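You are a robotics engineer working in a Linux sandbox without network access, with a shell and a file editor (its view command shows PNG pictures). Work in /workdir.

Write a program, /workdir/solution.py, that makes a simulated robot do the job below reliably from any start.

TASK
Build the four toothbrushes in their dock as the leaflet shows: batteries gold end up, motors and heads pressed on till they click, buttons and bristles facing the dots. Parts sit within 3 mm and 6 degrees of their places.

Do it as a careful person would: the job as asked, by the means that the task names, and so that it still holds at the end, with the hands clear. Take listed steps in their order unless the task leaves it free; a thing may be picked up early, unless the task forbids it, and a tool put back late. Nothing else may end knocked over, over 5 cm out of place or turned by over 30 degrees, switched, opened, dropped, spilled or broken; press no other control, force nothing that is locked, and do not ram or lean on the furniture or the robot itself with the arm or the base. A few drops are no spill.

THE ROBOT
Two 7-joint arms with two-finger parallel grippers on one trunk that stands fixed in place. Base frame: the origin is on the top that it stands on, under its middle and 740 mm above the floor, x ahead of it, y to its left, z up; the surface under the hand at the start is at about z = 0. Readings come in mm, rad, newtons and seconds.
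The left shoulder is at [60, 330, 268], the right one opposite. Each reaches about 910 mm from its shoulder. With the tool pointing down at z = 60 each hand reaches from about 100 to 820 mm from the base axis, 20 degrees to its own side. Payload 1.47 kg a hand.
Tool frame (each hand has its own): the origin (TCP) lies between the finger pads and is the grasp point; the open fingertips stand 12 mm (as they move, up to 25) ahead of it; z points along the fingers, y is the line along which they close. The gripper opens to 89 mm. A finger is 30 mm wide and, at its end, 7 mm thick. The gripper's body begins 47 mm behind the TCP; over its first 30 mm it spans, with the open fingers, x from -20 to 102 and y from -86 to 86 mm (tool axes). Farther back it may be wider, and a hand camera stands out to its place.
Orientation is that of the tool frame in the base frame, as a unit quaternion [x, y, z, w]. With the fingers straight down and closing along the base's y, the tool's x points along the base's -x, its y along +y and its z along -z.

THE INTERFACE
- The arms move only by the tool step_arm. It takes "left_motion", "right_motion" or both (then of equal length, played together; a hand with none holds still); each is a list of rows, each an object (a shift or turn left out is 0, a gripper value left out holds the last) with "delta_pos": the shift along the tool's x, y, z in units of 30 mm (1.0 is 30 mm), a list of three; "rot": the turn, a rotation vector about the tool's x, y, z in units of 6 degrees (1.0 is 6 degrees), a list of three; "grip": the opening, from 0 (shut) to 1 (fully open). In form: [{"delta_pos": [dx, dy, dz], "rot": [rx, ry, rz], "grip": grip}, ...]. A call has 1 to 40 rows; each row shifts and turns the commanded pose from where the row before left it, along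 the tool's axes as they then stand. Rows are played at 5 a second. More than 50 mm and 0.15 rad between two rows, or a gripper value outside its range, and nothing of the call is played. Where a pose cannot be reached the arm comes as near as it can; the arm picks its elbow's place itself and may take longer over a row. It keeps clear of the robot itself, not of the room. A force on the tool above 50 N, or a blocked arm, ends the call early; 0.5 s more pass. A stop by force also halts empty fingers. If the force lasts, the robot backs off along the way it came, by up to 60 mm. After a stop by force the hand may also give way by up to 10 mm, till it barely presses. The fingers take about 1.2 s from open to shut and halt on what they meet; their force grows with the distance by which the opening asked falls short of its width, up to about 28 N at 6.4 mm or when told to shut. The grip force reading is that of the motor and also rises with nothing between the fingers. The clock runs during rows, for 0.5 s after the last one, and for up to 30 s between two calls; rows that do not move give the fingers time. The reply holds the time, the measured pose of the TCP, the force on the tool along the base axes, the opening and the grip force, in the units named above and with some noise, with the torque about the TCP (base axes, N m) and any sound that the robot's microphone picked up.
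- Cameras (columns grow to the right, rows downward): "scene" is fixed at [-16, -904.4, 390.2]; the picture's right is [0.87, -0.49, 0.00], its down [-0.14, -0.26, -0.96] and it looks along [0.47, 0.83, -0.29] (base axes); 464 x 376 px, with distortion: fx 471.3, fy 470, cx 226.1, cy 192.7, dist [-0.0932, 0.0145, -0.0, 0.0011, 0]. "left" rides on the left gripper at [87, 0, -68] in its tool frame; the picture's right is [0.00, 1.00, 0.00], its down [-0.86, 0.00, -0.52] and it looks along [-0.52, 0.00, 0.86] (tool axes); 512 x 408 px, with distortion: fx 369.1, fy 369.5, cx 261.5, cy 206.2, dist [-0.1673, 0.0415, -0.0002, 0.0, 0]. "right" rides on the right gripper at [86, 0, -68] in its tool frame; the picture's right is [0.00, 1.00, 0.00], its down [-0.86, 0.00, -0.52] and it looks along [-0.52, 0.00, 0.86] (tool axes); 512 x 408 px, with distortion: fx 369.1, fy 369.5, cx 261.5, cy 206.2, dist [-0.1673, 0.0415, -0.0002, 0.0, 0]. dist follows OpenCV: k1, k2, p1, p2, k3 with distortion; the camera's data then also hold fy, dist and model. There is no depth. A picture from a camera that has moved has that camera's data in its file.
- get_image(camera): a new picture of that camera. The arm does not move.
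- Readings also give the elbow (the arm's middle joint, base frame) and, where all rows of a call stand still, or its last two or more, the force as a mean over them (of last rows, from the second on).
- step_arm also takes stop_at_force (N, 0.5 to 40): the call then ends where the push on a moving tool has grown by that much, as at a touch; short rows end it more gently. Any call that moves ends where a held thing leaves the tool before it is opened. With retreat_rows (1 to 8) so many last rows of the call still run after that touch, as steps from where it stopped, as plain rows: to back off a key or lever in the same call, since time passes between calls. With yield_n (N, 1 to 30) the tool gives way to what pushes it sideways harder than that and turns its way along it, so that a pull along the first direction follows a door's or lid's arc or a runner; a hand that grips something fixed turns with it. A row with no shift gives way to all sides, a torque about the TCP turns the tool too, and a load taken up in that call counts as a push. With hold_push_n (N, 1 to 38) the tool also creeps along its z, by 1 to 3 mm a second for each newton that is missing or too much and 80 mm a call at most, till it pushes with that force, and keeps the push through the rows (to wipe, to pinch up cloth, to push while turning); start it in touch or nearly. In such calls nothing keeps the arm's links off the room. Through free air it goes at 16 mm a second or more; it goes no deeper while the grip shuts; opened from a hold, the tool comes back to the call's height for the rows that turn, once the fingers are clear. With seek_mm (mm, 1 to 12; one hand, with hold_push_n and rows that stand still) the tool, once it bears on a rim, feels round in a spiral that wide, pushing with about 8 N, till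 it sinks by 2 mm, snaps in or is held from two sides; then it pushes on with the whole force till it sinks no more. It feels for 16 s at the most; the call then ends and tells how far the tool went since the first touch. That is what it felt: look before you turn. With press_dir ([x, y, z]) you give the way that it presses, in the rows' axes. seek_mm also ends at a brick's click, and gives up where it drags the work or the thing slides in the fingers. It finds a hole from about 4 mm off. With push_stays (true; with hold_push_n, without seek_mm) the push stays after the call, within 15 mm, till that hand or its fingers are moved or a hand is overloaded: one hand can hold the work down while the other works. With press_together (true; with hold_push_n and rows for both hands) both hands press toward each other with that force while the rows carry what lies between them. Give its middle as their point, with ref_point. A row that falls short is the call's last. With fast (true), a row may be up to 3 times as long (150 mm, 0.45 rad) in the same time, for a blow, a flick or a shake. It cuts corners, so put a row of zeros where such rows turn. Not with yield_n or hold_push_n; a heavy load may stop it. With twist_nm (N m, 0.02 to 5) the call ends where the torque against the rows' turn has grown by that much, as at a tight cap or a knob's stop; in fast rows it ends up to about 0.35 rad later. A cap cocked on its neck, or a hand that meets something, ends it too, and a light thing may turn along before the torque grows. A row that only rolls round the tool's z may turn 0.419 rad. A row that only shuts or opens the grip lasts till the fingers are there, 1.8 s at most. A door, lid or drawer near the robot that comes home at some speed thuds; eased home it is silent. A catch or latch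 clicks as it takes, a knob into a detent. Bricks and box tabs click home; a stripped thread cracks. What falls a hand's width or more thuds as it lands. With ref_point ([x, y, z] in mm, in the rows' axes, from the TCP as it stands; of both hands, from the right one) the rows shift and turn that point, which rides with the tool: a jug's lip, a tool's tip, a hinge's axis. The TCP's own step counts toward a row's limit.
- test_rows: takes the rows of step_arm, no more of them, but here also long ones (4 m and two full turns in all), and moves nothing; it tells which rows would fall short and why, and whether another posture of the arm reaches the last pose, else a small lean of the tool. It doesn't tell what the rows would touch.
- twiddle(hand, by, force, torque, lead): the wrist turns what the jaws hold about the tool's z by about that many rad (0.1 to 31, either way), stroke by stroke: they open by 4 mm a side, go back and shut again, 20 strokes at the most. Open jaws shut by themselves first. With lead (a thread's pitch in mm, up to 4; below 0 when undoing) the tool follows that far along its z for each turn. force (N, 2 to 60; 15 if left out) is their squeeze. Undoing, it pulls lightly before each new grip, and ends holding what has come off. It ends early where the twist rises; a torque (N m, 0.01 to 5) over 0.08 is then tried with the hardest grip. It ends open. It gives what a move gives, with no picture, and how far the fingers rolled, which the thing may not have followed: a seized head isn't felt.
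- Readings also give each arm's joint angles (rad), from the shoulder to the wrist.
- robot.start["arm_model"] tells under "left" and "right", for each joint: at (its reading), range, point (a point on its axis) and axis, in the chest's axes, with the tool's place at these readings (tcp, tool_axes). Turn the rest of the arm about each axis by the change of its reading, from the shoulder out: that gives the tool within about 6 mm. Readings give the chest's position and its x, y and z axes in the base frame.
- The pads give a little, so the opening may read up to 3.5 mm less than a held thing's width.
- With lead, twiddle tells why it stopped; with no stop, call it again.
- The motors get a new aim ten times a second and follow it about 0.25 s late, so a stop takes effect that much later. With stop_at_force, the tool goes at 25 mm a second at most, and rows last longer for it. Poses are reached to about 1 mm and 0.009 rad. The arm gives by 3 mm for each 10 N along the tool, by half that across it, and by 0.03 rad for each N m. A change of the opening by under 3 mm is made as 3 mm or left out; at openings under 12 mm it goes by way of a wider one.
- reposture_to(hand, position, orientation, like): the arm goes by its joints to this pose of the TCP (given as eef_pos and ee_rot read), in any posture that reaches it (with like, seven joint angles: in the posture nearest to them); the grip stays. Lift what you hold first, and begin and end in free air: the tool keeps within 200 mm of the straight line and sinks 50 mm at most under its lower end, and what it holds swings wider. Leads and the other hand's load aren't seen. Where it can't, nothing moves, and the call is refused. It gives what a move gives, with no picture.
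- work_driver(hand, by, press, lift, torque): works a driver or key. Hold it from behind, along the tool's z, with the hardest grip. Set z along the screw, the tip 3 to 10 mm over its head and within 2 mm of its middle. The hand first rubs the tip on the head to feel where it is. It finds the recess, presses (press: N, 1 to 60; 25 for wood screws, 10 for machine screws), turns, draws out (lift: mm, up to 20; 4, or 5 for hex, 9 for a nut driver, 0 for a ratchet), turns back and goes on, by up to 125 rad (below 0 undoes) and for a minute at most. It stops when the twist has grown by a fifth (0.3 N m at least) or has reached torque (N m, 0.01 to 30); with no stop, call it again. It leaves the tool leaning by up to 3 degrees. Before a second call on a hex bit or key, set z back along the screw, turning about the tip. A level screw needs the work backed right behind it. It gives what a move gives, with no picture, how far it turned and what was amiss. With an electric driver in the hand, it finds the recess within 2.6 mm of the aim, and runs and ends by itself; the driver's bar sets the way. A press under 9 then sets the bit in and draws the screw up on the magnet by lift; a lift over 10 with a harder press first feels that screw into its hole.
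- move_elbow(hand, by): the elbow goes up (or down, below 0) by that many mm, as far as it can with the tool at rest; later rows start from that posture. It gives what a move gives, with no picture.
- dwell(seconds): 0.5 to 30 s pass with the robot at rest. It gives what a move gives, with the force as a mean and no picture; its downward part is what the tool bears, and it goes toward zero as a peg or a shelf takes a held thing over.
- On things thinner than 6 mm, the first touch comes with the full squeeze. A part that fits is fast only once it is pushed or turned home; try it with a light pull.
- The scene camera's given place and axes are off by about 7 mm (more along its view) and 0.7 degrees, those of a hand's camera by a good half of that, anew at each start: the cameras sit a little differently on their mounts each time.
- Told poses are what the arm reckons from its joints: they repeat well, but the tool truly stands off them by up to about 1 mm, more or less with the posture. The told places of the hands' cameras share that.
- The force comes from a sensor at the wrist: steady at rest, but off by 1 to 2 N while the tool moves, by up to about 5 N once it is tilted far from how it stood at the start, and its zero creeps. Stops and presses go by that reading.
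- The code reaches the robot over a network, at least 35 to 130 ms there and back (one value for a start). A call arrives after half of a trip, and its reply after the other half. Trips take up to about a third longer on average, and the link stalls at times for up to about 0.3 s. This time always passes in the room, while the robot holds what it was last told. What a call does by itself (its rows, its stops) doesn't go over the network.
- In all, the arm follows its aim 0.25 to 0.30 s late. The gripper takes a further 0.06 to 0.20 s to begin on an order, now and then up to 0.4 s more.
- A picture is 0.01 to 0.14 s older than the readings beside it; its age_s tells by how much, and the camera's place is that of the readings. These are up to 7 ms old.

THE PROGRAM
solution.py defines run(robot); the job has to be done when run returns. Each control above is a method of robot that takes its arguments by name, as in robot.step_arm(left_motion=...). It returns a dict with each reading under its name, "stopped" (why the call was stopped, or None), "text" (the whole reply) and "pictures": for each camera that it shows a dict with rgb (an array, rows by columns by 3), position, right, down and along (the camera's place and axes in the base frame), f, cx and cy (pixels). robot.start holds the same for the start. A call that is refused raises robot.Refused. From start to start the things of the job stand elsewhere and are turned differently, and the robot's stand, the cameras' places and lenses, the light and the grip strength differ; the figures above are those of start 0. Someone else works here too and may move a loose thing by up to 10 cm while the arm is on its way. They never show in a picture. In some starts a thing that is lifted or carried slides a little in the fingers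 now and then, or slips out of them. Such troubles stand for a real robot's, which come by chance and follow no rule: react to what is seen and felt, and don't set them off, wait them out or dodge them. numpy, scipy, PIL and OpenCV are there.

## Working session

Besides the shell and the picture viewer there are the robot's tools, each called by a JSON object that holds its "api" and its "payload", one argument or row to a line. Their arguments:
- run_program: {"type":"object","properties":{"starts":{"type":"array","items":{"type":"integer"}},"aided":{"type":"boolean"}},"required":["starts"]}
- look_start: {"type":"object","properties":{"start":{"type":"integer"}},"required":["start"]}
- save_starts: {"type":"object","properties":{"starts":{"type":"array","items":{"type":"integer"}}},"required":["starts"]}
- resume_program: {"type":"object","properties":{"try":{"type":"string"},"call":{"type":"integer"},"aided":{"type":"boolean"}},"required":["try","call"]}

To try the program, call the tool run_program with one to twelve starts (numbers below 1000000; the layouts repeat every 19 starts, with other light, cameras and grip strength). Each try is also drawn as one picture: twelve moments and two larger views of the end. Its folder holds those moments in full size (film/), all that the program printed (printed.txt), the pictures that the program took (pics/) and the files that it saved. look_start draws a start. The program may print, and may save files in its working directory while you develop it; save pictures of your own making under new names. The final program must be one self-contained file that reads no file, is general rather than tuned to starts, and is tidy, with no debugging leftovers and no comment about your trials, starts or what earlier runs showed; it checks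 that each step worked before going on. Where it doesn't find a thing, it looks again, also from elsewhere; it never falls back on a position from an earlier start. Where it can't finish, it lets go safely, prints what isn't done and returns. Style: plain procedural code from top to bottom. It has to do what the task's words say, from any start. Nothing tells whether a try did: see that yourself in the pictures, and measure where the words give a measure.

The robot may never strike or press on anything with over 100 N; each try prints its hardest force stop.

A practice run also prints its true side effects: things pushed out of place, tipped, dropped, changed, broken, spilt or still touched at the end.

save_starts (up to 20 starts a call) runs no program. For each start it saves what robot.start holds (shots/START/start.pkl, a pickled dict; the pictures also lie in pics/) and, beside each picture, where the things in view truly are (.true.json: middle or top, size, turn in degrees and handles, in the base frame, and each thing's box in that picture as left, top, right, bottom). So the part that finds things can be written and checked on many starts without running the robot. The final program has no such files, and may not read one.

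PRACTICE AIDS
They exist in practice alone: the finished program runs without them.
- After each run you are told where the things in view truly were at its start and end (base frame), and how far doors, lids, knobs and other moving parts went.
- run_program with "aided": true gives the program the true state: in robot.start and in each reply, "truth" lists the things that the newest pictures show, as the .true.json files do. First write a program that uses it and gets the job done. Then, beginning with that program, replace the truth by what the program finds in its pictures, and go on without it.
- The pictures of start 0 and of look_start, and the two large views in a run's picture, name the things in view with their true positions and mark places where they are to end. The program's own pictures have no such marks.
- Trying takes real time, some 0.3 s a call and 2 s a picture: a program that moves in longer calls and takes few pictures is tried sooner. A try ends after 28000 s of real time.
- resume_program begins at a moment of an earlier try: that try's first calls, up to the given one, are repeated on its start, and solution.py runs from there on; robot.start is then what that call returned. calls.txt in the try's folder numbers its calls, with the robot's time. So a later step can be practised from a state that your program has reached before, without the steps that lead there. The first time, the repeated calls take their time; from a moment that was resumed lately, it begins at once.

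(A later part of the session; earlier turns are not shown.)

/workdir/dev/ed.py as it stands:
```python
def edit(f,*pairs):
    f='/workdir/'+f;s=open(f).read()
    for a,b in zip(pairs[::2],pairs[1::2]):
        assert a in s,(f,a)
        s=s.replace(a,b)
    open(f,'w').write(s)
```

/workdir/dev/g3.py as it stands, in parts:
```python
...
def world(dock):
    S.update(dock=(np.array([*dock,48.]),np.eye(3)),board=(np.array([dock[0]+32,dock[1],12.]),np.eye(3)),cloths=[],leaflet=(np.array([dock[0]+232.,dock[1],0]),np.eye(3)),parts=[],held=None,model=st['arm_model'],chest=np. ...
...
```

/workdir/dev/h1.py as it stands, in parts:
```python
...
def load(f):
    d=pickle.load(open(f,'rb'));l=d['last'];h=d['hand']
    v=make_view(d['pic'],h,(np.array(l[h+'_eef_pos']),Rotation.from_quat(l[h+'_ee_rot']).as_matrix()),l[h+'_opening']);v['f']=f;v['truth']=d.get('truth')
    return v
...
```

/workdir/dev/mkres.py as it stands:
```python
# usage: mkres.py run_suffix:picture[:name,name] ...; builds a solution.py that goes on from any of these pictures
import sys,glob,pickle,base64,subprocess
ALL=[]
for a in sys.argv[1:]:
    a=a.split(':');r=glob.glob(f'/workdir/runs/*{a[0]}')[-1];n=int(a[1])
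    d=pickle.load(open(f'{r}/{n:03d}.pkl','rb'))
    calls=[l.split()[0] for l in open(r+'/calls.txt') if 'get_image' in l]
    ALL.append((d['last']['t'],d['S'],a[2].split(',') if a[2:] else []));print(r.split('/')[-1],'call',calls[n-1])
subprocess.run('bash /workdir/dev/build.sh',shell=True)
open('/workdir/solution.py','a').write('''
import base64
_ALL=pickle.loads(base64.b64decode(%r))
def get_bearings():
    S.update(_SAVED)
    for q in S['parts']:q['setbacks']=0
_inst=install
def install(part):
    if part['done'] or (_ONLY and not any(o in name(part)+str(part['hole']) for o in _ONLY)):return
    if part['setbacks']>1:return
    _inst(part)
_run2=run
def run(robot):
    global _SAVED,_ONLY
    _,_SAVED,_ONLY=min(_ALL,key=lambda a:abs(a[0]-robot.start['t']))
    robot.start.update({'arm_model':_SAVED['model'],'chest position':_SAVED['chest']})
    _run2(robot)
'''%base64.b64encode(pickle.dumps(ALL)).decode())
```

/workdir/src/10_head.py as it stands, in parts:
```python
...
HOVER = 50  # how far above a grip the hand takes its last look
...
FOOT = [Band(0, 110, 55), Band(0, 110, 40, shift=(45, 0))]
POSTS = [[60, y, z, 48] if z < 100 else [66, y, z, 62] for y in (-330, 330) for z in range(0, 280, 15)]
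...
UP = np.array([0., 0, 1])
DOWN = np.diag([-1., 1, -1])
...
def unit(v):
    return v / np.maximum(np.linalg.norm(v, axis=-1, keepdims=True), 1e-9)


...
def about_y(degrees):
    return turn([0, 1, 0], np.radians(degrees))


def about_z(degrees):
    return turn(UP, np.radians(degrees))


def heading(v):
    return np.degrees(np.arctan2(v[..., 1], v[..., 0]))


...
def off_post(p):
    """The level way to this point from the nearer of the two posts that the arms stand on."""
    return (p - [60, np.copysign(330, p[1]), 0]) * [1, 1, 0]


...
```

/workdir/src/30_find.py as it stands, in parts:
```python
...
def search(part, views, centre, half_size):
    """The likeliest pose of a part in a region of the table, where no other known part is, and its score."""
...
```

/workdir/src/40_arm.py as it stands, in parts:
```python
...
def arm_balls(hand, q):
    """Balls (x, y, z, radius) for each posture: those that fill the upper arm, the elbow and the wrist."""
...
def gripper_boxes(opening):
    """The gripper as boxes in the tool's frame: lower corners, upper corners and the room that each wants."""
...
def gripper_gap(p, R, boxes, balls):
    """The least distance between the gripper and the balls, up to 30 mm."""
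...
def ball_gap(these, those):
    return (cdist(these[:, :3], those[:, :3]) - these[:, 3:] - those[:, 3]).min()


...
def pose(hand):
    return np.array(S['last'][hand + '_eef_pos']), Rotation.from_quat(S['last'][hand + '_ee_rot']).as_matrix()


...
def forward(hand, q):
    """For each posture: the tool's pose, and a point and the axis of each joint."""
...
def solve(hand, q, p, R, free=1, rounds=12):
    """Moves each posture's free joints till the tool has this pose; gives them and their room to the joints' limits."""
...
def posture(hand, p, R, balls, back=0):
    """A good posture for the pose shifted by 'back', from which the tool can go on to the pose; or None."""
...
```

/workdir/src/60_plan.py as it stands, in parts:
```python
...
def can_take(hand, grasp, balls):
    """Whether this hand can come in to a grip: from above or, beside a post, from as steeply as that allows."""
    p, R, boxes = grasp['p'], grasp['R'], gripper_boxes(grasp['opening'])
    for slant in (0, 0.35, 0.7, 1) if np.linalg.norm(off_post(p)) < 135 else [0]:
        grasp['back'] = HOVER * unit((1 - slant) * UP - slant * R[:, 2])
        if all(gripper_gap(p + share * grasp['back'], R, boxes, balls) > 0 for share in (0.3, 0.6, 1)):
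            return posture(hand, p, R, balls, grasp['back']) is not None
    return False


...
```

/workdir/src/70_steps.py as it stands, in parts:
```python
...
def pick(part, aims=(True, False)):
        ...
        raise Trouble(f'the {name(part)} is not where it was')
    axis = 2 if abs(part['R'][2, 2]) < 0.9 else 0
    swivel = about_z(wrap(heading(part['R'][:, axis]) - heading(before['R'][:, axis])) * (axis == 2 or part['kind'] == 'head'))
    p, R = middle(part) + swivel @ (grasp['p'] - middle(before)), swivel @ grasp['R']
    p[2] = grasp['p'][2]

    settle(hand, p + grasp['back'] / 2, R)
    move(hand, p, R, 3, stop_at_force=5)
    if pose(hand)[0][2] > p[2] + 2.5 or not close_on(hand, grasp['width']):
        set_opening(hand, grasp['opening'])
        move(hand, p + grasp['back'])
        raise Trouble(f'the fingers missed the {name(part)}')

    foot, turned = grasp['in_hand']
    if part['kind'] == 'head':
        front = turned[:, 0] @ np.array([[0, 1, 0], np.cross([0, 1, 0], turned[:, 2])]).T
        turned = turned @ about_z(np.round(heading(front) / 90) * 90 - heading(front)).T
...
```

```bash
cd /workdir; cut -c1-300 runs/030_start81/log.txt | head -50; echo; cut -c1-330 runs/031_start86/log.txt | head -70
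```

```text
[0|0] > install yellow ring
[0|0]  > inspect yellow ring
[26|3]   refine yellow ring (view,view,view) -> None score 0.58 mid [  66.3 -240.9    4.5] tilt 0 head 0 T[-0.3 -0.1  0.5] tilt 0 yaw 119.0
[34|3]   TEST r p[  66.3 -237.6   80.2] r 93 yaw -176 pitch -30 q[ 2.2 -1.  -0.6  2.9 -0.3  1.7  0.4]  row 3 (row 3: the robot's body; short by 27.0 mm and 0.0 rad; no clear post. from here; it does with the tool turned by [0.192, 0.157, -0.087] rad about the base axes)
[41|3]   TEST r p[  65.4 -237.7   30.2] r 92 yaw -162 pitch -30 q[ 2.4 -0.8 -0.9  3.  -0.6  1.4  0.4]  row 1, 2 (row 1: the robot's body; short by 9.0 mm and 0.0 rad; another post. of the arm)
[52|3]   TEST l p[  66.3 -237.6  170. ] r 93 yaw -176 pitch -30 q[ 0.2  0.4  1.7  2.1  2.3 -0.7  0.8]  row 4 (row 4: the other arm; short by 20.0 mm and 0.0 rad; no clear post. from here)
[60|3]   TEST l p[  69.5 -229.   170. ] r 101 yaw 170 pitch -30 q[ 2.5  0.3 -1.5  1.4 -2.4 -1.3 -0.8]  row 6, 7, 8, 9 (row 6: the other arm; short by 7.0 mm and 0.0 rad; no clear post. from here; it does with the tool turned by [-0.052, -0.227, 0.122] rad about the base axes)
[67|3]   TEST l p[  63.1 -229.   170. ] r 101 yaw -163 pitch -30 q[ 0.3  0.4  1.7  1.7  2.4 -1.1  0.9]  row 7 (row 7: the other arm; short by 5.0 mm and 0.0 rad; no clear post. from here; it does with the tool turned by [0.052, -0.227, 0.122] rad about the base axes)
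[81|3]   TEST r p[  66.3 -237.6   80.2] r 93 yaw -176 pitch -30 q[ 2.2 -1.  -0.6  2.9 -0.3  1.7  0.4]  row 3 (row 3: the robot's body; short by 27.0 mm and 0.0 rad; no clear post. from here; it does with the tool turned by [0.192, 0.157, -0.087] rad about the base axes)
[88|3]   TEST r p[  65.4 -237.7   30.2] r 92 yaw -162 pitch -30 q[ 2.4 -0.8 -0.9  3.  -0.6  1.4  0.4]  row 1, 2 (row 1: the robot's body; short by 10.0 mm and 0.0 rad; another post. of the arm)
[98|4]   refine yellow ring (view) 1 -> None score 0.58 mid [  66.7 -240.7    4.5] tilt 0 head 0 T[-0.7 -0.3  0.5] tilt 0 yaw 119.0
[98|4]   shows yellow ring (view) -> 0.49 
[105|4]   close_on right 20.60 -> True 20.8
[106|4]  pick yellow ring -> False right in_hand [ 9.3 -0.2 28.8] axis [-28.6   0.  -49.6] cost 6.7 R(yaw -90.0 pitch -30.0) op 20.8
[106|4]  > set_down yellow ring
[108|5]   fit_held yellow ring view -> None d [ 0. -0.  0.] foot [ 9.3 -0.2 28.8] T[ 0.2 -0.1  0.3] tilt 0 yaw 119.0 vs 0
[119|5]   let_go yellow ring loose -> None [ 392.5 -140.4   11.8] tilt 0.3
[119|5]  > inspect yellow ring
[135|8]   refine yellow ring (view,view,view) -> None score 0.63 mid [ 392.5 -139.8   16.4] tilt 0 head 0 T[-0.5  0.8  0.6] tilt 0 yaw -60.0
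[143|9]   refine yellow ring (view) 1 -> None score 0.63 mid [ 392.1 -139.7   16.4] tilt 0 head 0 T[-0.1  0.7  0.6] tilt 0 yaw -60.0
[143|9]   shows yellow ring (view) -> 0.56 
[150|9]   close_on right 20.60 -> True 20.8
[151|9]  pick yellow ring -> True right in_hand [ 0.   0.  25.2] axis [  0.    0.  -57.3] cost 0.3 R(yaw 0.0 pitch 0.0) op 20.8
[151|9]  > insert yellow ring
[156|10]   fit_held yellow ring view -> None d [ 0.  -0.1  0. ] foot [ 0.   0.  25.2] T[-0.7  0.4  0.5] tilt 0 yaw -60.0 vs 0
[156|10]   fit_dock (view) -> True 
[156|10]   fit_target yellow ring view -> ([279.9 110.    0. ],True) 
[160|11]   fit_held yellow ring view -> None d [ 0.  -0.2  0. ] foot [ 0.   0.  25.2] T[-1.   0.  -0.1] tilt 0 yaw -60.0 vs 0
[160|11]   fit_target yellow ring view -> ([279.9 109.9   0. ],True) 
[164|11]  let_go yellow ring docked -> None [279.9 110.2 144.3] tilt 0.2
[168|12]   fit_dock (view) -> False 
[168|12]   seated yellow ring [-0.   0.3 -1.3] 0.98 0.85
[168|12]  is_seated yellow ring -> True  T[-1.2 -0.1  0.5] tilt 0 yaw -60.0
[171|12] END real 143 cpu 13 sim 1899

[0|0] > install green ring
[0|0]  > inspect green ring
[21|3]   refine green ring (view,view,view) -> None score 0.70 mid [ 131.  -394.     4.5] tilt 0 head 0 T[-0.  -1.   0.5] tilt 180 yaw 50.0
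[31|3]   TEST r p[ 133.9 -395.7   30.2] r 99 yaw -168 pitch -30 q[-0.2 -0.6 -0.4  3.  -0.3  1.2  0.1]  row 1, 2 (row 1: the robot's body; short by 5.0 mm and 0.0 rad; no clear post. from here; it does with the tool turned by [0.052, -0.244, -0.087] rad about the base axes)
[40|3]   TEST r p[ 131.8 -394.8   30.4] r 97 yaw 177 pitch -30 q[-0.1 -0.8 -0.8  3.  -0.5  1.3  0.4]  row 1, 2 (row 1: the robot's body; short by 20.0 mm and 0.0 rad; another post. of the arm)
[48|3]   TEST r p[ 134.2 -394.9   30.2] r 99 yaw -154 pitch -30 q[ 0.2 -0.7 -0.8  3.  -0.5  1.3  0.3]  row 1, 2 (row 1: the robot's body; short by 19.0 mm and 0.0 rad; no clear post. from here)
[59|3]   TEST r p[ 133.9 -395.7   30.2] r 99 yaw -168 pitch -30 q[-0.2 -0.6 -0.4  3.  -0.3  1.2  0.1]  row 1, 2 (row 1: the robot's body; short by 5.0 mm and 0.0 rad; another post. of the arm)
[68|3]   TEST r p[ 131.8 -394.8   30.4] r 97 yaw 177 pitch -30 q[-0.1 -0.8 -0.8  3.  -0.5  1.4  0.5]  row 1, 2 (row 1: the robot's body; short by 20.0 mm and 0.0 rad; another post. of the arm)
[76|3]   TEST r p[ 134.2 -394.9   30.2] r 99 yaw -154 pitch -30 q[ 0.2 -0.7 -0.8  3.  -0.5  1.3  0.3]  row 1, 2 (row 1: the robot's body; short by 19.0 mm and 0.0 rad; no clear post. from here)
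[85|3]   TEST r p[ 134.2 -396.6   30.4] r 100 yaw -168 pitch -30 q[-0.2 -0.6 -0.4  3.  -0.3  1.2  0.1]  row 2 (row 2: the robot's body; short by 25.0 mm and 0.0 rad; another post. of the arm)
[93|3]   TEST r p[ 136.4 -396.9   30.2] r 102 yaw -154 pitch -30 q[ 0.3 -0.7 -0.8  3.  -0.5  1.3  0.3]  row 1, 2 (row 1: the robot's body; short by 12.0 mm and 0.0 rad; no clear post. from here)
[102|3]   TEST r p[ 132.4 -395.2   30.5] r 97 yaw 177 pitch -30 q[-0.  -0.8 -0.9  3.  -0.5  1.4  0.5]  row 1, 2 (row 1: the robot's body; short by 16.0 mm and 0.0 rad; another post. of the arm)
[110|3]   TEST r p[ 132.9 -395.5   31.4] r 98 yaw 162 pitch -30 q[-0.2 -0.8 -0.9  3.  -0.4  1.3  0.6]  row 2 (row 2: the robot's body; short by 22.0 mm and 0.0 rad; another post. of the arm)
[113|3]   TROUBLE pick there is no way to grip the green ring
[113|3]  TROUBLE install there is no way to grip the green ring
[113|3] > recover green ring
[113|3] > install green ring
[113|3]  > inspect green ring
[134|6]   refine green ring (view,view,view) -> None score 0.69 mid [ 131.  -394.     4.5] tilt 0 head 0 T[ 0.  -1.   0.5] tilt 180 yaw 50.0
[144|6]   TEST r p[ 133.9 -395.7   30.2] r 99 yaw -168 pitch -30 q[-0.2 -0.6 -0.4  3.  -0.3  1.2  0.1]  row 1, 2 (row 1: the robot's body; short by 5.0 mm and 0.0 rad; no clear post. from here; it does with the tool turned by [0.052, -0.244, -0.087] rad about the base axes)
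[153|6]   TEST r p[ 131.8 -394.8   30.4] r 97 yaw 177 pitch -30 q[-0.1 -0.8 -0.8  3.  -0.5  1.3  0.4]  row 1, 2 (row 1: the robot's body; short by 21.0 mm and 0.0 rad; another post. of the arm)
[161|6]   TEST r p[ 134.2 -394.9   30.2] r 99 yaw -154 pitch -30 q[ 0.2 -0.7 -0.8  3.  -0.5  1.4  0.3]  row 1, 2 (row 1: the robot's body; short by 18.0 mm and 0.0 rad; no clear post. from here)
[172|6]   TEST r p[ 131.8 -394.8   30.4] r 97 yaw 177 pitch -30 q[-0.1 -0.8 -0.8  3.  -0.5  1.3  0.5]  row 1, 2 (row 1: the robot's body; short by 20.0 mm and 0.0 rad; another post. of the arm)
[181|6]   TEST r p[ 133.9 -395.7   30.2] r 99 yaw -168 pitch -30 q[-0.2 -0.6 -0.4  3.  -0.3  1.2  0.1]  row 1, 2 (row 1: the robot's body; short by 5.0 mm and 0.0 rad; another post. of the arm)
[190|6]   TEST r p[ 134.2 -394.9   30.2] r 99 yaw -154 pitch -30 q[ 0.2 -0.7 -0.8  3.  -0.5  1.3  0.3]  row 1, 2 (row 1: the robot's body; short by 19.0 mm and 0.0 rad; no clear post. from here)
[193|6]     SHORT r p[ 219.5 -450.6  170. ] r 200 yaw -158 pitch -30 by [ 0.8  2.  -1.2] [ 0.4 -0.6 -0.8  2.6 -0.4  1.6  0.2] t: 1904.7 left_eef_pos: [370.1, 640.2, 379.7] left_ee_rot: [-0.706, 0.708, 0.0, -0.001] le
[199|6]   TEST r p[ 134.2 -396.6   30.4] r 100 yaw -168 pitch -30 q[-0.2 -0.6 -0.4  3.  -0.3  1.2  0.1]  row 1, 2 (row 1: the robot's body; short by 3.0 mm and 0.0 rad; another post. of the arm)
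[207|6]   TEST r p[ 136.4 -396.9   30.2] r 102 yaw -154 pitch -30 q[ 0.2 -0.7 -0.8  3.  -0.5  1.3  0.3]  row 1, 2 (row 1: the robot's body; short by 12.0 mm and 0.0 rad; no clear post. from here)
[216|6]   TEST r p[ 132.4 -395.2   30.5] r 97 yaw 177 pitch -30 q[-0.  -0.8 -0.9  3.  -0.5  1.4  0.5]  row 1, 2 (row 1: the robot's body; short by 19.0 mm and 0.0 rad; another post. of the arm)
[224|6]   TEST r p[ 132.9 -395.5   31.4] r 98 yaw 162 pitch -30 q[-0.1 -0.8 -0.9  3.  -0.4  1.3  0.6]  row 2 (row 2: the robot's body; short by 23.0 mm and 0.0 rad; another post. of the arm)
[227|6]   TROUBLE pick there is no way to grip the green ring
[227|6]  TROUBLE install there is no way to grip the green ring
[227|6] > recover green ring
[227|6] END real 197 cpu 28 sim 1962
```

```bash
cd /workdir; cat dev/c6.py; cat dev/g4.py; cat dev/h1.py | head -30; python3 - <<'E'
import pickle
d=pickle.load(open('runs/031_start86/001.pkl','rb'))
import numpy as np
np.set_printoptions(precision=2,suppress=True)
for h in ('left','right'):
    m=d['S']['model'][h]
    for k in m: print(h,k,np.array(m[k]).tolist() if k in('range','at') else np.round(m[k],1).tolist())
E
```

```text
exec(open('/workdir/dev/g3.py').read().split("if __name__")[0])
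world((280,20))
def gaps(h,q):
    q=np.array(q,float)[None];p,R,_,_=forward(h,q);u,e,w=[b[0] for b in arm_balls(h,q)];b=gripper_boxes(40)
    post=np.array([[60,330*SIDE[h],z,48] for z in range(0,280,10)],float)
    return 'p %s lean %.0f | grip-upper %.0f wrist-upper %.0f grip-post %.0f wrist-post %.0f'%(p[0].round(),np.degrees(np.arccos(-R[0][2,2])),gripper_gap(p[0],R[0],b,u),ball_gap(w,u),gripper_gap(p[0],R[0],b,post),ball_gap(w,post))
src=open('src/40_arm.py').read();a=src.index('def gripper_gap');b=src.index('def ground_gap');exec(src[a:b].replace('initial=30','initial=99').replace('[115, 120, 123]','[215, 220, 223]'))
for h,q,t in [('right',[2.3,-1.03,-0.44,2.48,-0.12,2.11,0.54],'REF'),('right',[0.13,-1.02,-0.44,2.47,-0.15,2.12,0.46],'REF'),('right',[-0.43,-1.12,-0.37,2.52,0.04,2.02,0.9],'REF'),('right',[-0.12,-1.01,-0.44,2.37,-0.02,2.13,0.75],'REF'),('left',[1.51,-1.29,-0.61,2.52,-0.08,1.99,1.3],'REF'),
 ('right',[0.05,-1.0,-0.69,2.93,-0.41,1.65,0.39],'REF'),('left',[-0.1,-1.06,0.67,2.93,0.57,1.49,2.98],'REF'),('right',[-1.83,-1.01,0.46,2.97,0.49,1.56,1.57],'REF'),('right',[-0.27,-0.95,-0.29,2.89,-0.23,1.69,0.06],'REF'),('right',[0.71,-1.07,0.61,2.87,0.33,1.78,-0.42],'REF'),
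 ('right',[-1.0,-1.0,-0.16,2.64,0.13,1.95,0.54],'got'),('right',[-0.73,-0.88,0.1,2.85,-0.01,1.7,-0.17],'got'),('left',[-0.13,-0.98,0.53,2.83,0.44,1.5,3.04],'got'),('right',[1.46,-0.9,0.05,2.52,0,2.04,-0.08],'got'),('right',[1.15,-0.66,0.35,2.61,0.05,1.94,2.91],'got'),('right',[-0.38,-1.04,-0.22,2.5,-0.06,2.0,0.31],'got'),('left',[1.1,-0.86,-0.6,2.46,0.09,2.04,-2.34],'got'),('right',[-1.06,-0.87,0.35,2.82,0.26,1.45,0.76],'got')]:
    print(t,h[0],q[:3],gaps(h,q))
exec(open('/workdir/dev/g3.py').read().split("if __name__")[0])
world((280,20));q=mk('ring',80.6,-257.6,0,0);S['parts']=[q];balls=obstacles('right',middle(q))
az=heading(off_post(q['p']));P=np.array(POSTS,float);rest=balls[:-len(P)]
out=[]
for yaw,pitch in itertools.product(range(0,360,15),range(-60,61,15)):
    R=about_z(yaw)@about_y(pitch)@DOWN;pts,c=pad_places(q['p'],UP,GRIPS['ring'],R,False);b=gripper_boxes(29.6)
    ok=np.flatnonzero(ground_gap(pts,R,b)>1.2)
    if not len(ok):continue
    g=np.array([[gripper_gap(pts[i],R,b,P),gripper_gap(pts[i],R,b,rest)] for i in ok]);i=g.min(1).argmax()
    out.append((g[i].min(),wrap(yaw-az),pitch,g[i],np.linalg.norm(off_post(pts[ok[i]])),pts[ok[i]][2],c[ok[i]],len(ok)))
for o in sorted(out,key=lambda o:-o[0])[:12]:print('%.1f yaw %.0f pitch %d gaps %s r %.1f z %.1f cost %.1f n %d'%o)
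import glob,sys,pickle,time
for f in sorted(glob.glob('/workdir/src/[1-8]*.py')):exec(compile(open(f).read(),f,'exec'))
np.set_printoptions(precision=2,suppress=True,linewidth=170)
sys.path.insert(0,'/workdir/dev')
from mont import mont
TR=pickle.load(open('/workdir/dev/truth.pkl','rb'))
def dockof(s):
    hd=[t for t in TR[s%19] if t['name']=='pink brush head'][0]['centre'];return np.array([hd[0]-30,hd[1]+190,48.])
def load(f):
    d=pickle.load(open(f,'rb'));l=d['last'];h=d['hand']
    v=make_view(d['pic'],h,(np.array(l[h+'_eef_pos']),Rotation.from_quat(l[h+'_ee_rot']).as_matrix()),l[h+'_opening']);v['f']=f;v['truth']=d.get('truth')
    return v
def bgr(v): return (v['rgb'][:,:,::-1]*255).astype(np.uint8).copy()
def draw(im,v,part,col=(0,255,0),k=1):
    for b in SHAPES[part['kind']]:
        pts=outline(b,part['p'][None],part['R'][None],v['p'],12)[0][0]
        for u in project(v,pts):cv2.circle(im,(int((u[0]+.5)*k),int((u[1]+.5)*k)),0 if k==1 else 1,col,-1)
def setup(s):
    FIX=pickle.load(open('/workdir/dev/fix.pkl','rb'))
    S.update(mount=FIX[s],white={},dock=(dockof(s),np.eye(3)),board=(dockof(s)+[32,0,-36],np.eye(3)),cloths=[],decoys=[],held=None,parts=[])
    V=[load(f) for f in sorted(glob.glob(f'/workdir/runs/00[78]_start{s}/*_[ds]*.pkl'))]
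    for h in('left','right'):balance(h,[v for v in V if v['hand']==h])
    return V
left at [0.64647, -0.233, 0.0096, 1.90922, 0.00244, 1.46433, -2.4864]
left range [[-3.05433, 3.05433], [-2.02458, 2.05949], [-3.05433, 3.05433], [-0.05236, 3.15905], [-3.05433, 3.05433], [-1.65806, 3.10669], [-3.05433, 3.05433]]
left point [[60.0, 330.0, 0.0], [60.0, 330.0, 0.0], [6.0, 370.8, 285.1], [46.5, 339.6, 297.2], [322.8, 126.9, 338.3], [322.8, 126.9, 338.3], [383.2, 80.5, 241.3]]
left axis [[0.0, 0.0, -1.0], [0.6, 0.8, 0.0], [0.2, -0.1, -1.0], [0.6, 0.8, 0.0], [-0.8, 0.6, 0.1], [0.6, 0.8, -0.0], [-0.0, 0.0, 1.0]]Traceback (most recent call last):
  File "<stdin>", line 7, in <module>
    return _wrapfunc(a, 'round', decimals=decimals, out=out)
    return _wrapit(obj, method, *args, **kwds)
    result = getattr(arr, method)(*args, **kwds)
numpy._core._exceptions._UFuncOutputCastingError: Cannot cast ufunc 'multiply' output from dtype('float64') to dtype('bool') with casting rule 'same_kind'
```

```bash
cd /workdir; export OMP_NUM_THREADS=1 OPENBLAS_NUM_THREADS=1; cat dev/g3.py | head -30; cat > dev/c7.py <<'E'
exec(open('/workdir/dev/g3.py').read().split("if __name__")[0])
import re
world((280,20))
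src=open('src/40_arm.py').read();a=src.index('def gripper_gap');b=src.index('def ground_gap');exec(src[a:b].replace('initial=30','initial=99').replace('[115, 120, 123]','[215, 220, 223]'))
def gaps(h,q,op=30):
    q=np.array(q,float)[None];p,R,J,_=forward(h,q);u,e,w=[b[0] for b in arm_balls(h,q)];b=gripper_boxes(op)
    P=np.array(POSTS,float);foot=np.array([[*band.shift, z, band.radius] for band in FOOT for z in range(0, band.high, 15)],float)
    return 'z %3.0f r %3.0f q %s| g-up %3.0f w-up %3.0f g-post %3.0f w-post %3.0f e-post %3.0f e-up %3.0f w-foot %3.0f g-foot %3.0f wrist %s'%(p[0][2],np.linalg.norm(off_post(p[0])),q[0].round(2),gripper_gap(p[0],R[0],b,u),ball_gap(w,u),gripper_gap(p[0],R[0],b,P),ball_gap(w,P),ball_gap(e,P),ball_gap(e[-1:],u[:8]),ball_gap(np.r_[w,e],foot),gripper_gap(p[0],R[0],b,foot),J[0,4].round())
seen=set()
for f in sys.argv[1:]:
  for l in open(glob.glob(f'runs/{f}*')[0]+'/log.txt'):
    m=re.search(r'TEST (\w) p\[(.*?)\] r \d+ yaw (\S+) pitch (\S+) q\[(.*?)\].*?robot.s body; short by (\d+)',l)
    if not m or m.group(2) in seen:continue
    seen.add(m.group(2))
    h={'l':'left','r':'right'}[m.group(1)];p=np.array(m.group(2).split(),float);R=about_z(float(m.group(3))+heading(off_post(p)))@about_y(float(m.group(4)))@DOWN
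    q=np.array(m.group(5).split(),float)[None];p0=forward(h,q)[0][0]
    if abs(p[2]-30)<6:p0=p+50*UP
    else:p0=p+[0,0,170-p[2]]
    q,_=solve(h,q,p0,R);q1,_=solve(h,q,p+float(m.group(6))*unit(p0-p),R)
    print(h[0],m.group(3),m.group(4),'short',m.group(6),'alt' if 'another' in l else '   ',gaps(h,q1[0]))
E
python3 dev/c7.py 029 030 031
```

```text
exec(open('/workdir/dev/h1.py').read())
st=pickle.load(open('/workdir/shots/0/start.pkl','rb'))
def park(h):pass
class Go(Exception):pass
def swing(h,q):raise Go(q)
def move(*a,**k):pass
def lift(*a):pass
def setq(h,q):
    p,R,_,_=forward(h,q[None]);S['last'].update({h+'_joint angles':q,h+'_eef_pos':p[0],h+'_ee_rot':Rotation.from_matrix(R[0]).as_quat()})
def parked():
    for h in SIDE:setq(h,posture(h,np.array([370.,640*SIDE[h],380]),about_z(90*SIDE[h])@DOWN,np.array([[0,0,-500,0.]])))
def world(dock):
    S.update(dock=(np.array([*dock,48.]),np.eye(3)),board=(np.array([dock[0]+32,dock[1],12.]),np.eye(3)),cloths=[],leaflet=(np.array([dock[0]+232.,dock[1],0]),np.eye(3)),parts=[],held=None,model=st['arm_model'],chest=np.array(st['chest position']),last=dict(st));parked()
def first_way(q,aims=(True,False)):
    for n,(h,g,d) in enumerate(ways_to_take(q,aims)):
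        S['last'][h+'_opening']=g['opening']
        try:travel(h,g['p'],g['R'],g['back'])
        except Go as e:return n,h,g,d,e.args[0]
def mk(kind,x,y,yaw,tilt,hole=1):
    p,R=resting(kind,np.array([[x,y,yaw,tilt,0,ground(np.array([x,y,0.]))]],float));return dict(kind=kind,colour='x',hole=hole,state='loose',setbacks=0,p=p[0],R=R[0])
if __name__=='__main__' and len(sys.argv)>1:
  world((280,20));kind,tilt=sys.argv[1],int(sys.argv[2])
  for x,y in ((81,-257),(131,-394),(66,-241),(126,-257),(140,-330),(60,-420),(20,-240),(128,-206),(90,-150),(180,-330),(180,-221)):
    out=[];t0=time.time()
    for yaw in (range(0,360 if kind!='ring' else 180,45) if tilt else [0]):
        q=mk(kind,x,y,yaw,tilt);S['parts']=[q];w=first_way(q)
        out.append('NONE' if w is None else f"{w[0]}{w[1][0]}{'D' if w[3] else 'r'}{lean_to_stand(w[2]['in_hand']):.0f}/{np.degrees(np.arccos(-w[2]['R'][2,2])):.0f}/{np.degrees(np.arccos(w[2]['back'][2]/50)):.0f}")
    print(x,y,'%.0fs'%(time.time()-t0),*out,flush=True)
l -139 -30 short 22     z 104 r 109 q [ 1.35 -1.34 -1.16  2.97 -0.65  1.63  1.13]| g-up  60 w-up  76 g-post  -0 w-post  71 e-post  96 e-up  71 w-foot 259 g-foot  99 wrist [237. 320. 334.]
l 40 45 short 21 alt z  50 r 111 q [ 1.4  -0.3  -1.16  2.89 -0.05  1.14 -2.77]| g-up  65 w-up  91 g-post  -0 w-post  94 e-post 111 e-up  82 w-foot 254 g-foot  99 wrist [267. 278. 275.]
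l 42 60 short 19     z  45 r 106 q [-0.97  0.48  1.14  2.72 -0.16  1.28 -2.68]| g-up  43 w-up  62 g-post  -5 w-post 121 e-post 142 e-up  56 w-foot 262 g-foot  99 wrist [316. 281. 228.]
l -141 -30 short 22     z 103 r 112 q [ 0.04 -0.75  0.39  3.    0.37  1.41  0.05]| g-up  51 w-up  57 g-post   2 w-post  48 e-post  94 e-up  58 w-foot 261 g-foot  99 wrist [202. 256. 355.]
r 1 60 short 11 alt z  37 r  92 q [ 2.69  0.77 -1.19  2.65  0.55  1.48  2.54]| g-up  87 w-up 127 g-post  -5 w-post 130 e-post 162 e-up 114 w-foot  28 g-foot  39 wrist [ 90. -54. 215.]
r -176 -30 short 27     z 107 r  93 q [ 2.15 -0.92 -0.7   3.   -0.41  1.51  0.4 ]| g-up  54 w-up  71 g-post   1 w-post  71 e-post  91 e-up  67 w-foot 124 g-foot  47 wrist [  96. -175.  356.]
r -162 -30 short 9 alt z  39 r  92 q [ 2.44 -0.7  -1.01  3.07 -0.67  1.22  0.36]| g-up  88 w-up  58 g-post   5 w-post  52 e-post  78 e-up  57 w-foot  80 g-foot  35 wrist [  76. -171.  288.]
r -168 -30 short 5     z  35 r  99 q [-0.24 -0.44 -0.49  3.08 -0.3   1.02  0.12]| g-up  97 w-up  57 g-post   3 w-post  46 e-post  78 e-up  56 w-foot 390 g-foot  99 wrist [ 180. -432.  287.]
r 177 -30 short 20 alt z  50 r  97 q [-0.08 -0.67 -0.88  3.05 -0.5   1.19  0.42]| g-up  87 w-up  61 g-post  -2 w-post  53 e-post  84 e-up  59 w-foot 404 g-foot  99 wrist [ 155. -462.  299.]
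r -154 -30 short 19     z  49 r  99 q [ 0.18 -0.67 -0.85  3.06 -0.6   1.23  0.24]| g-up  84 w-up  60 g-post  -6 w-post  50 e-post  82 e-up  58 w-foot 376 g-foot  99 wrist [ 187. -428.  300.]
r -168 -30 short 25 alt z  55 r 100 q [-0.26 -0.55 -0.46  3.06 -0.3   1.15  0.13]| g-up  85 w-up  60 g-post  -5 w-post  50 e-post  82 e-up  58 w-foot 395 g-foot  99 wrist [ 180. -434.  307.]
r -154 -30 short 12     z  42 r 102 q [ 0.23 -0.63 -0.92  3.05 -0.63  1.19  0.26]| g-up  90 w-up  61 g-post  -1 w-post  53 e-post  84 e-up  59 w-foot 378 g-foot  99 wrist [ 189. -431.  293.]
r 177 -30 short 16 alt z  46 r  97 q [ 0.01 -0.71 -1.01  3.05 -0.58  1.21  0.48]| g-up  90 w-up  62 g-post   1 w-post  56 e-post  86 e-up  60 w-foot 404 g-foot  99 wrist [ 153. -466.  294.]
r 162 -30 short 22 alt z  53 r  98 q [-0.19 -0.73 -0.94  3.06 -0.49  1.2   0.55]| g-up  83 w-up  60 g-post  -5 w-post  53 e-post  84 e-up  59 w-foot 412 g-foot  99 wrist [ 132. -474.  299.]
```

```bash
cd /workdir; export OMP_NUM_THREADS=1 OPENBLAS_NUM_THREADS=1; cat dev/ed.py; python3 - <<'E'
exec(open('dev/ed.py').read())
edit('src/60_plan.py','''    for slant in (0, 0.35, 0.7, 1) if np.linalg.norm(off_post(p)) < 135 else [0]:
        grasp['back'] = HOVER * unit((1 - slant) * UP - slant * R[:, 2])
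        if all(gripper_gap(p + share * grasp['back'], R, boxes, balls) > 0 for share in (0.3, 0.6, 1)):
            return posture(hand, p, R, balls, grasp['back']) is not None
    return False
''','''    outward = np.cross(R[:, 1], UP)
    outward *= np.sign(outward @ off_post(p))
    slants = np.radians((0, 25, 50, 75) if np.linalg.norm(off_post(p)) < 140 else [0])
    backs = [HOVER * (np.cos(slant) * UP + np.sin(slant) * outward) for slant in slants]
    gaps = [min(gripper_gap(p + share * back, R, boxes, balls) for share in (0.25, 0.5, 0.75, 1)) for back in backs]
    grasp['back'] = backs[np.minimum(gaps, 10).argmax()]
    return max(gaps) > 0 and posture(hand, p, R, balls, grasp['back']) is not None
''')
edit('src/70_steps.py','''    if pose(hand)[0][2] > p[2] + 2.5 or not close_on''','''    if (pose(hand)[0] - p) @ unit(grasp['back']) > 2.5 or not close_on''')
E
python3 dev/mkres.py "024_start94:155:green ring,battery" "024_start81:167:yellow ring" "024_start86:171:green ring"
```

```text
def edit(f,*pairs):
    f='/workdir/'+f;s=open(f).read()
    for a,b in zip(pairs[::2],pairs[1::2]):
        assert a in s,(f,a)
        s=s.replace(a,b)
    open(f,'w').write(s)
built
024_start94 call 1102
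024_start81 call 1107
024_start86 call 1081
```

{"api": "resume_program", "payload": {
  "try": "024_start86",
  "call": 1081,
  "aided": true
}}

```text
start 86: the program ran to its end; ended at 1730 s after 104 calls; force stops 0; side effects: none; picture: runs/032_start86/film.png
truly, at the start (base frame, mm): blue brush handle middle [458.0, 249.0, 51.0], turned 89.0 degrees; toothbrush battery middle [254.0, 94.0, 37.0], turned 150.0 degrees; yellow name ring middle [227.0, -412.0, 17.0], turned 170.0 degrees; pink brush handle middle [501.0, 86.0, 35.0], turned 40.0 degrees; toothbrush battery middle [266.0, 132.0, 37.0], turned -139.0 degrees; green name ring middle [131.0, -395.0, 5.0], turned 50.0 degrees; orange brush handle middle [289.0, 191.0, 51.0], turned 135.0 degrees; toothbrush battery middle [190.0, 98.0, 37.0], turned -74.0 degrees; teal brush handle middle [330.0, 327.0, 51.0], turned -169.0 degrees; toothbrush battery middle [184.0, 136.0, 37.0], turned -64.0 degrees; red name ring middle [220.0, -527.0, 5.0], turned 112.0 degrees; blue brush motor middle [466.0, -182.0, 25.0], turned -53.0 degrees; blue brush head middle [310.0, -394.0, 50.0], turned -90.0 degrees; pink brush motor middle [367.0, -422.0, 25.0], turned -90.0 degrees; pink brush head middle [310.0, -270.0, 50.0], turned -90.0 degrees; orange brush motor middle [407.0, -226.0, 25.0], turned 140.0 degrees
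truly, at the end (base frame, mm): blue brush handle middle [280.0, 10.0, 59.0], turned 91.0 degrees; yellow name ring middle [280.0, 11.0, 149.0], turned 88.0 degrees; pink brush handle middle [280.0, -50.0, 59.0], turned 31.0 degrees; green name ring middle [280.0, -49.0, 149.0], turned -31.0 degrees; orange brush handle middle [280.0, -110.0, 59.0], turned 135.0 degrees; teal brush handle middle [280.0, -170.0, 59.0], turned -171.0 degrees; red name ring middle [220.0, -527.0, 5.0], turned 112.0 degrees; blue brush motor middle [280.0, 10.0, 135.0], turned -90.0 degrees; blue brush head middle [310.0, -394.0, 50.0], turned -90.0 degrees; pink brush motor middle [280.0, -50.0, 135.0], turned -89.0 degrees; pink brush head middle [310.0, -270.0, 50.0], turned -90.0 degrees; orange brush motor middle [280.0, -110.0, 135.0], turned -89.0 degrees; orange brush head middle [310.0, -456.0, 50.0], turned -90.0 degrees; teal brush motor middle [280.0, -170.0, 135.0], turned -89.0 degrees; teal brush head middle [310.0, -332.0, 50.0], turned -90.0 degrees
Not done: yellow ring of brush 1, blue head of brush 1, pink head of brush 2, purple ring of brush 3, orange head of brush 3, red ring of brush 4, teal head of brush 4
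```

{"api": "resume_program", "payload": {
  "try": "024_start94",
  "call": 1102,
  "aided": true
}}

```text
start 94: the program ran to its end; ended at 2108 s after 226 calls; force stops 0; side effects: none; picture: runs/033_start94/film.png
truly, at the start (base frame, mm): blue brush handle middle [297.0, 353.0, 51.0], turned -24.0 degrees; toothbrush battery middle [247.0, 216.0, 37.0], turned -32.0 degrees; yellow name ring middle [259.0, -390.0, 17.0], turned -118.0 degrees; pink brush handle middle [377.0, 44.0, 51.0], turned -73.0 degrees; orange brush handle middle [388.0, 492.0, 12.0], turned 176.0 degrees; purple name ring middle [258.0, -222.0, 17.0], turned -94.0 degrees; teal brush handle middle [409.0, 250.0, 51.0], turned 104.0 degrees; toothbrush battery middle [267.0, 396.0, 37.0], turned -90.0 degrees; blue brush motor middle [495.0, -213.0, 13.0], turned 15.0 degrees; blue brush head middle [310.0, -294.0, 50.0], turned -90.0 degrees; pink brush motor middle [456.0, -360.0, 24.0], turned 168.0 degrees; pink brush head middle [310.0, -170.0, 50.0], turned -90.0 degrees; orange brush motor middle [469.0, -158.0, 24.0], turned 150.0 degrees; orange brush head middle [310.0, -356.0, 50.0], turned -90.0 degrees; teal brush motor middle [357.0, -389.0, 24.0], turned 178.0 degrees; teal brush head middle [310.0, -232.0, 50.0], turned -90.0 degrees
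truly, at the end (base frame, mm): blue brush handle middle [280.0, 111.0, 59.0], turned -27.0 degrees; yellow name ring middle [280.0, 110.0, 149.0], turned -118.0 degrees; pink brush handle middle [280.0, 50.0, 59.0], turned -75.0 degrees; green name ring middle [280.0, 50.0, 149.0], turned 74.0 degrees; orange brush handle middle [279.0, -9.0, 59.0], turned 80.0 degrees; toothbrush battery middle [279.0, -10.0, 87.0], turned -48.0 degrees; purple name ring middle [258.0, -222.0, 17.0], turned -94.0 degrees; teal brush handle middle [280.0, -70.0, 59.0], turned 101.0 degrees; blue brush motor middle [280.0, 111.0, 135.0], turned -89.0 degrees; blue brush head middle [310.0, -294.0, 50.0], turned -90.0 degrees; pink brush motor middle [280.0, 50.0, 135.0], turned -89.0 degrees; pink brush head middle [310.0, -170.0, 50.0], turned -90.0 degrees; orange brush motor middle [469.0, -158.0, 24.0], turned 150.0 degrees; orange brush head middle [310.0, -356.0, 50.0], turned -90.0 degrees; teal brush motor middle [280.0, -70.0, 135.0], turned -89.0 degrees; teal brush head middle [310.0, -232.0, 50.0], turned -90.0 degrees
Not done: yellow ring of brush 1, blue head of brush 1, pink head of brush 2, orange motor of brush 3, purple ring of brush 3, orange head of brush 3, red ring of brush 4, teal head of brush 4
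```

```bash
cd /workdir; cut -c1-250 runs/032_*/log.txt | head -40; echo; cut -c1-250 runs/033_*/log.txt | head -70
```

```text
[0|0] > install green ring
[0|0]  > inspect green ring
[21|3]   refine green ring (view,view,view) -> None score 0.69 mid [ 132.7 -395.1   10.2] tilt 84 head 139 T[-1.7  0.1 -5.2] tilt 180 yaw 50.0 OFF
[33|4]   refine green ring (view) 1 -> None score 0.69 mid [ 133.1 -395.5    9.8] tilt 84 head 138 T[-2.1  0.5 -4.8] tilt 180 yaw 50.0 OFF
[33|4]   shows green ring (view) -> 0.27 
[37|4]   close_on right 20.60 -> True 19.6
[38|4]  pick green ring -> False right in_hand [14.3 -0.  18.5] axis [-52.4   0.   23.3] cost 5.6 R(yaw 138.5 pitch -30.0) op 19.6
[38|4]  > set_down green ring
[40|5]   fit_held green ring view -> None d [ 0.  0. -0.] foot [19.3 -0.  28.5] T[-1.2  1.   5.7] tilt 180 yaw 49.0 OFF vs 84
[51|5]   let_go green ring loose -> None [ 392.  -160.9   30.3] tilt 151.6
[51|5]  > inspect green ring
[65|8]   refine green ring (view,view,view) -> None score 0.60 mid [ 391.9 -160.7   16.4] tilt 0 head 0 T[ 0.1 -0.3  0.6] tilt 180 yaw -1.0
[72|9]   refine green ring (view) 1 -> None score 0.60 mid [ 391.7 -160.9   16.4] tilt 0 head 0 T[ 0.3 -0.1  0.6] tilt 180 yaw -1.0
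[72|9]   shows green ring (view) -> 0.31 
[79|9]   close_on right 20.60 -> True 20.8
[80|9]  pick green ring -> True right in_hand [ 0.   0.  25.9] axis [  0.    0.  -57.3] cost 0.4 R(yaw 30.0 pitch 0.0) op 20.8
[80|9]  > insert green ring
[86|10]   fit_held green ring view -> None d [0.  0.2 0. ] foot [ 0.   0.  25.9] T[0.9 0.1 0.1] tilt 180 yaw -31.0 vs 0
[86|10]   fit_dock (view) -> True 
[86|10]   fit_target green ring view -> ([278.8 -49.3   0. ],True) 
[89|11]   fit_held green ring view -> None d [-0.  0.  0.] foot [ 0.   0.  25.9] T[ 1.  -0.5  0.3] tilt 179 yaw -31.0 vs 0
[89|11]   fit_target green ring view -> ([278.9 -49.5   0. ],True) 
[97|11]  let_go green ring docked -> None [279.1 -49.1 144. ] tilt 0.4
[101|12]   fit_dock (view) -> False 
[101|12]   seated green ring [-0.   0.4 -1. ] 0.95 0.99
[101|12]  is_seated green ring -> True  T[0.6 0.  0.5] tilt 180 yaw -31.0
[104|12] END real 78 cpu 4 sim 1730

[0|0] > install gold battery
[0|0]  > inspect gold battery
[29|3]   refine gold battery (view,view,view) -> None score 0.43 mid [124.8 255.8   6.8] tilt 90 head 178 T[2.  1.2 0.2] tilt 90 yaw 88.0
[44|4]   refine gold battery (view) 1 -> None score 0.43 mid [124.5 256.6   7.1] tilt 90 head 178 T[ 2.2  0.4 -0.1] tilt 90 yaw 88.0
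[44|4]   shows gold battery (view) -> 0.17 
[48|4]   close_on left 14 -> True 14.0
[49|4]  pick gold battery -> False left in_hand [20.7  0.  14.8] axis [-49.8  -0.   28.4] cost 7.4 R(yaw 178.4 pitch -30.0) op 14.0
[49|4]  > set_down gold battery
[51|5]   fit_held gold battery view -> None d [-0.   0.2 -0. ] foot [20.7  0.  14.8] T[ 2.5  0.4 -0.1] tilt 90 yaw 88.0 vs 90
[61|5]   let_go gold battery loose -> None [391.2 134.2  18.9] tilt 90.2
[61|5]  > inspect gold battery
[77|8]   refine gold battery (view,view,view) -> None score 0.50 mid [393.5 156.3  18.8] tilt 91 head 90 T[ 0.5 -0.   0.2] tilt 90 yaw 0.0
[86|9]   refine gold battery (view) 1 -> None score 0.50 mid [393.5 156.4  18.8] tilt 91 head 90 T[ 0.5 -0.2  0.2] tilt 90 yaw 0.0
[86|9]   shows gold battery (view) -> 0.41 
[93|9]   close_on left 14 -> True 14.0
[94|9]  pick gold battery -> True left in_hand [14.  -0.  52.7] axis [-35.4  -0.  -45.1] cost 8.8 R(yaw 89.9 pitch 52.5) op 14.0
[94|9]  > insert gold battery
[102|10]   fit_held gold battery view -> None d [-0.  -0.3 -0. ] foot [14.  -0.  52.7] T[0.1 0.1 0.2] tilt 1 yaw -63.0 vs 0
[102|10]   fit_dock (view) -> False 
[102|10]   fit_target gold battery view -> ([279.4 -10.2   0. ],True) 
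[102|10]   fit_target gold battery view -> ([279.4 -10.2   0. ],True) 
[109|11]   fit_held gold battery view -> None d [ 0.  -0.2  0. ] foot [14.  -0.  52.7] T[ 0.2  0.2 -0.1] tilt 1 yaw -63.0 vs 0
[109|11]   fit_target gold battery view -> ([279.5 -10.1   0. ],True) 
[116|11]  let_go gold battery docked -> None [279.2 -10.   78.8] tilt 0.4
[120|12]   fit_dock (view) -> True 
[120|12]   seated gold battery [-0.   0.1 -1.7] 0.83 0.95
[120|12]  is_seated gold battery -> True  T[-1.1  0.7  0. ] tilt 0 yaw -48.0
[120|12] > install green ring
[120|12]  > inspect green ring
[142|15]   refine green ring (view,view,view) -> None score 0.70 mid [  80.6 -257.7    4.5] tilt 0 head 0 T[0.4 1.7 0.5] tilt 0 yaw 146.0
[158|16]   refine green ring (view) 1 -> None score 0.70 mid [  81.2 -256.7    4.5] tilt 0 head 0 T[-0.2  0.7  0.5] tilt 0 yaw 146.0
[158|16]   shows green ring (view) -> 0.55 
[161|16]   close_on right 20.60 -> True 19.9
[162|16]  pick green ring -> False right in_hand [-14.9   0.   28.1] axis [ 49.6   0.  -28.7] cost 12.1 R(yaw 75.0 pitch 60.0) op 19.9
[162|16]  > set_down green ring
[164|17]   fit_held green ring view -> None d [0. 0. 0.] foot [-14.9   0.   28.1] T[-0.7 -1.   0.3] tilt 1 yaw 151.0 vs 0
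[176|17]   let_go green ring loose -> None [ 393.8 -120.9   15.9] tilt 21.9
[176|17]  > inspect green ring
[192|20]   refine green ring (view,view,view) -> None score 0.68 mid [ 389.7 -121.7   16.5] tilt 0 head 0 T[0.3 0.7 0.5] tilt 0 yaw 73.0
[199|21]   refine green ring (view) 1 -> None score 0.68 mid [ 390.  -121.6   16.5] tilt 0 head 0 T[-0.   0.6  0.5] tilt 0 yaw 73.0
[199|21]   shows green ring (view) -> 0.54 
[202|21]   close_on right 20.60 -> True 20.6
[203|21]  pick green ring -> True right in_hand [ 0.  0. 26.] axis [  0.    0.  -57.3] cost 0.3 R(yaw 0.0 pitch 0.0) op 20.6
[203|21]  > insert green ring
[208|22]   fit_held green ring view -> None d [-0.  -0.1 -0. ] foot [ 0.  0. 26.] T[ 0.2  0.3 -0.4] tilt 0 yaw 74.0 vs 0
[208|22]   fit_dock (view) -> True 
[208|22]   fit_target green ring view -> ([279.5  49.2   0. ],True) 
[215|23]   fit_held green ring view -> None d [-0.  -0.2 -0. ] foot [ 0.  0. 26.] T[-0.1  0.7 -0.3] tilt 0 yaw 74.0 vs 0
[215|23]   fit_target green ring view -> ([279.2  49.3   0. ],True) 
[219|23]  let_go green ring docked -> None [279.3  49.8 144.2] tilt 0.2
[223|24]   fit_dock (view) -> False 
[223|24]   seated green ring [ 0.  -0.3 -0.8] 0.95 0.98
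[223|24]  is_seated green ring -> True  T[0.5 1.4 0.5] tilt 0 yaw 74.0
[226|24] END real 187 cpu 16 sim 2108
```

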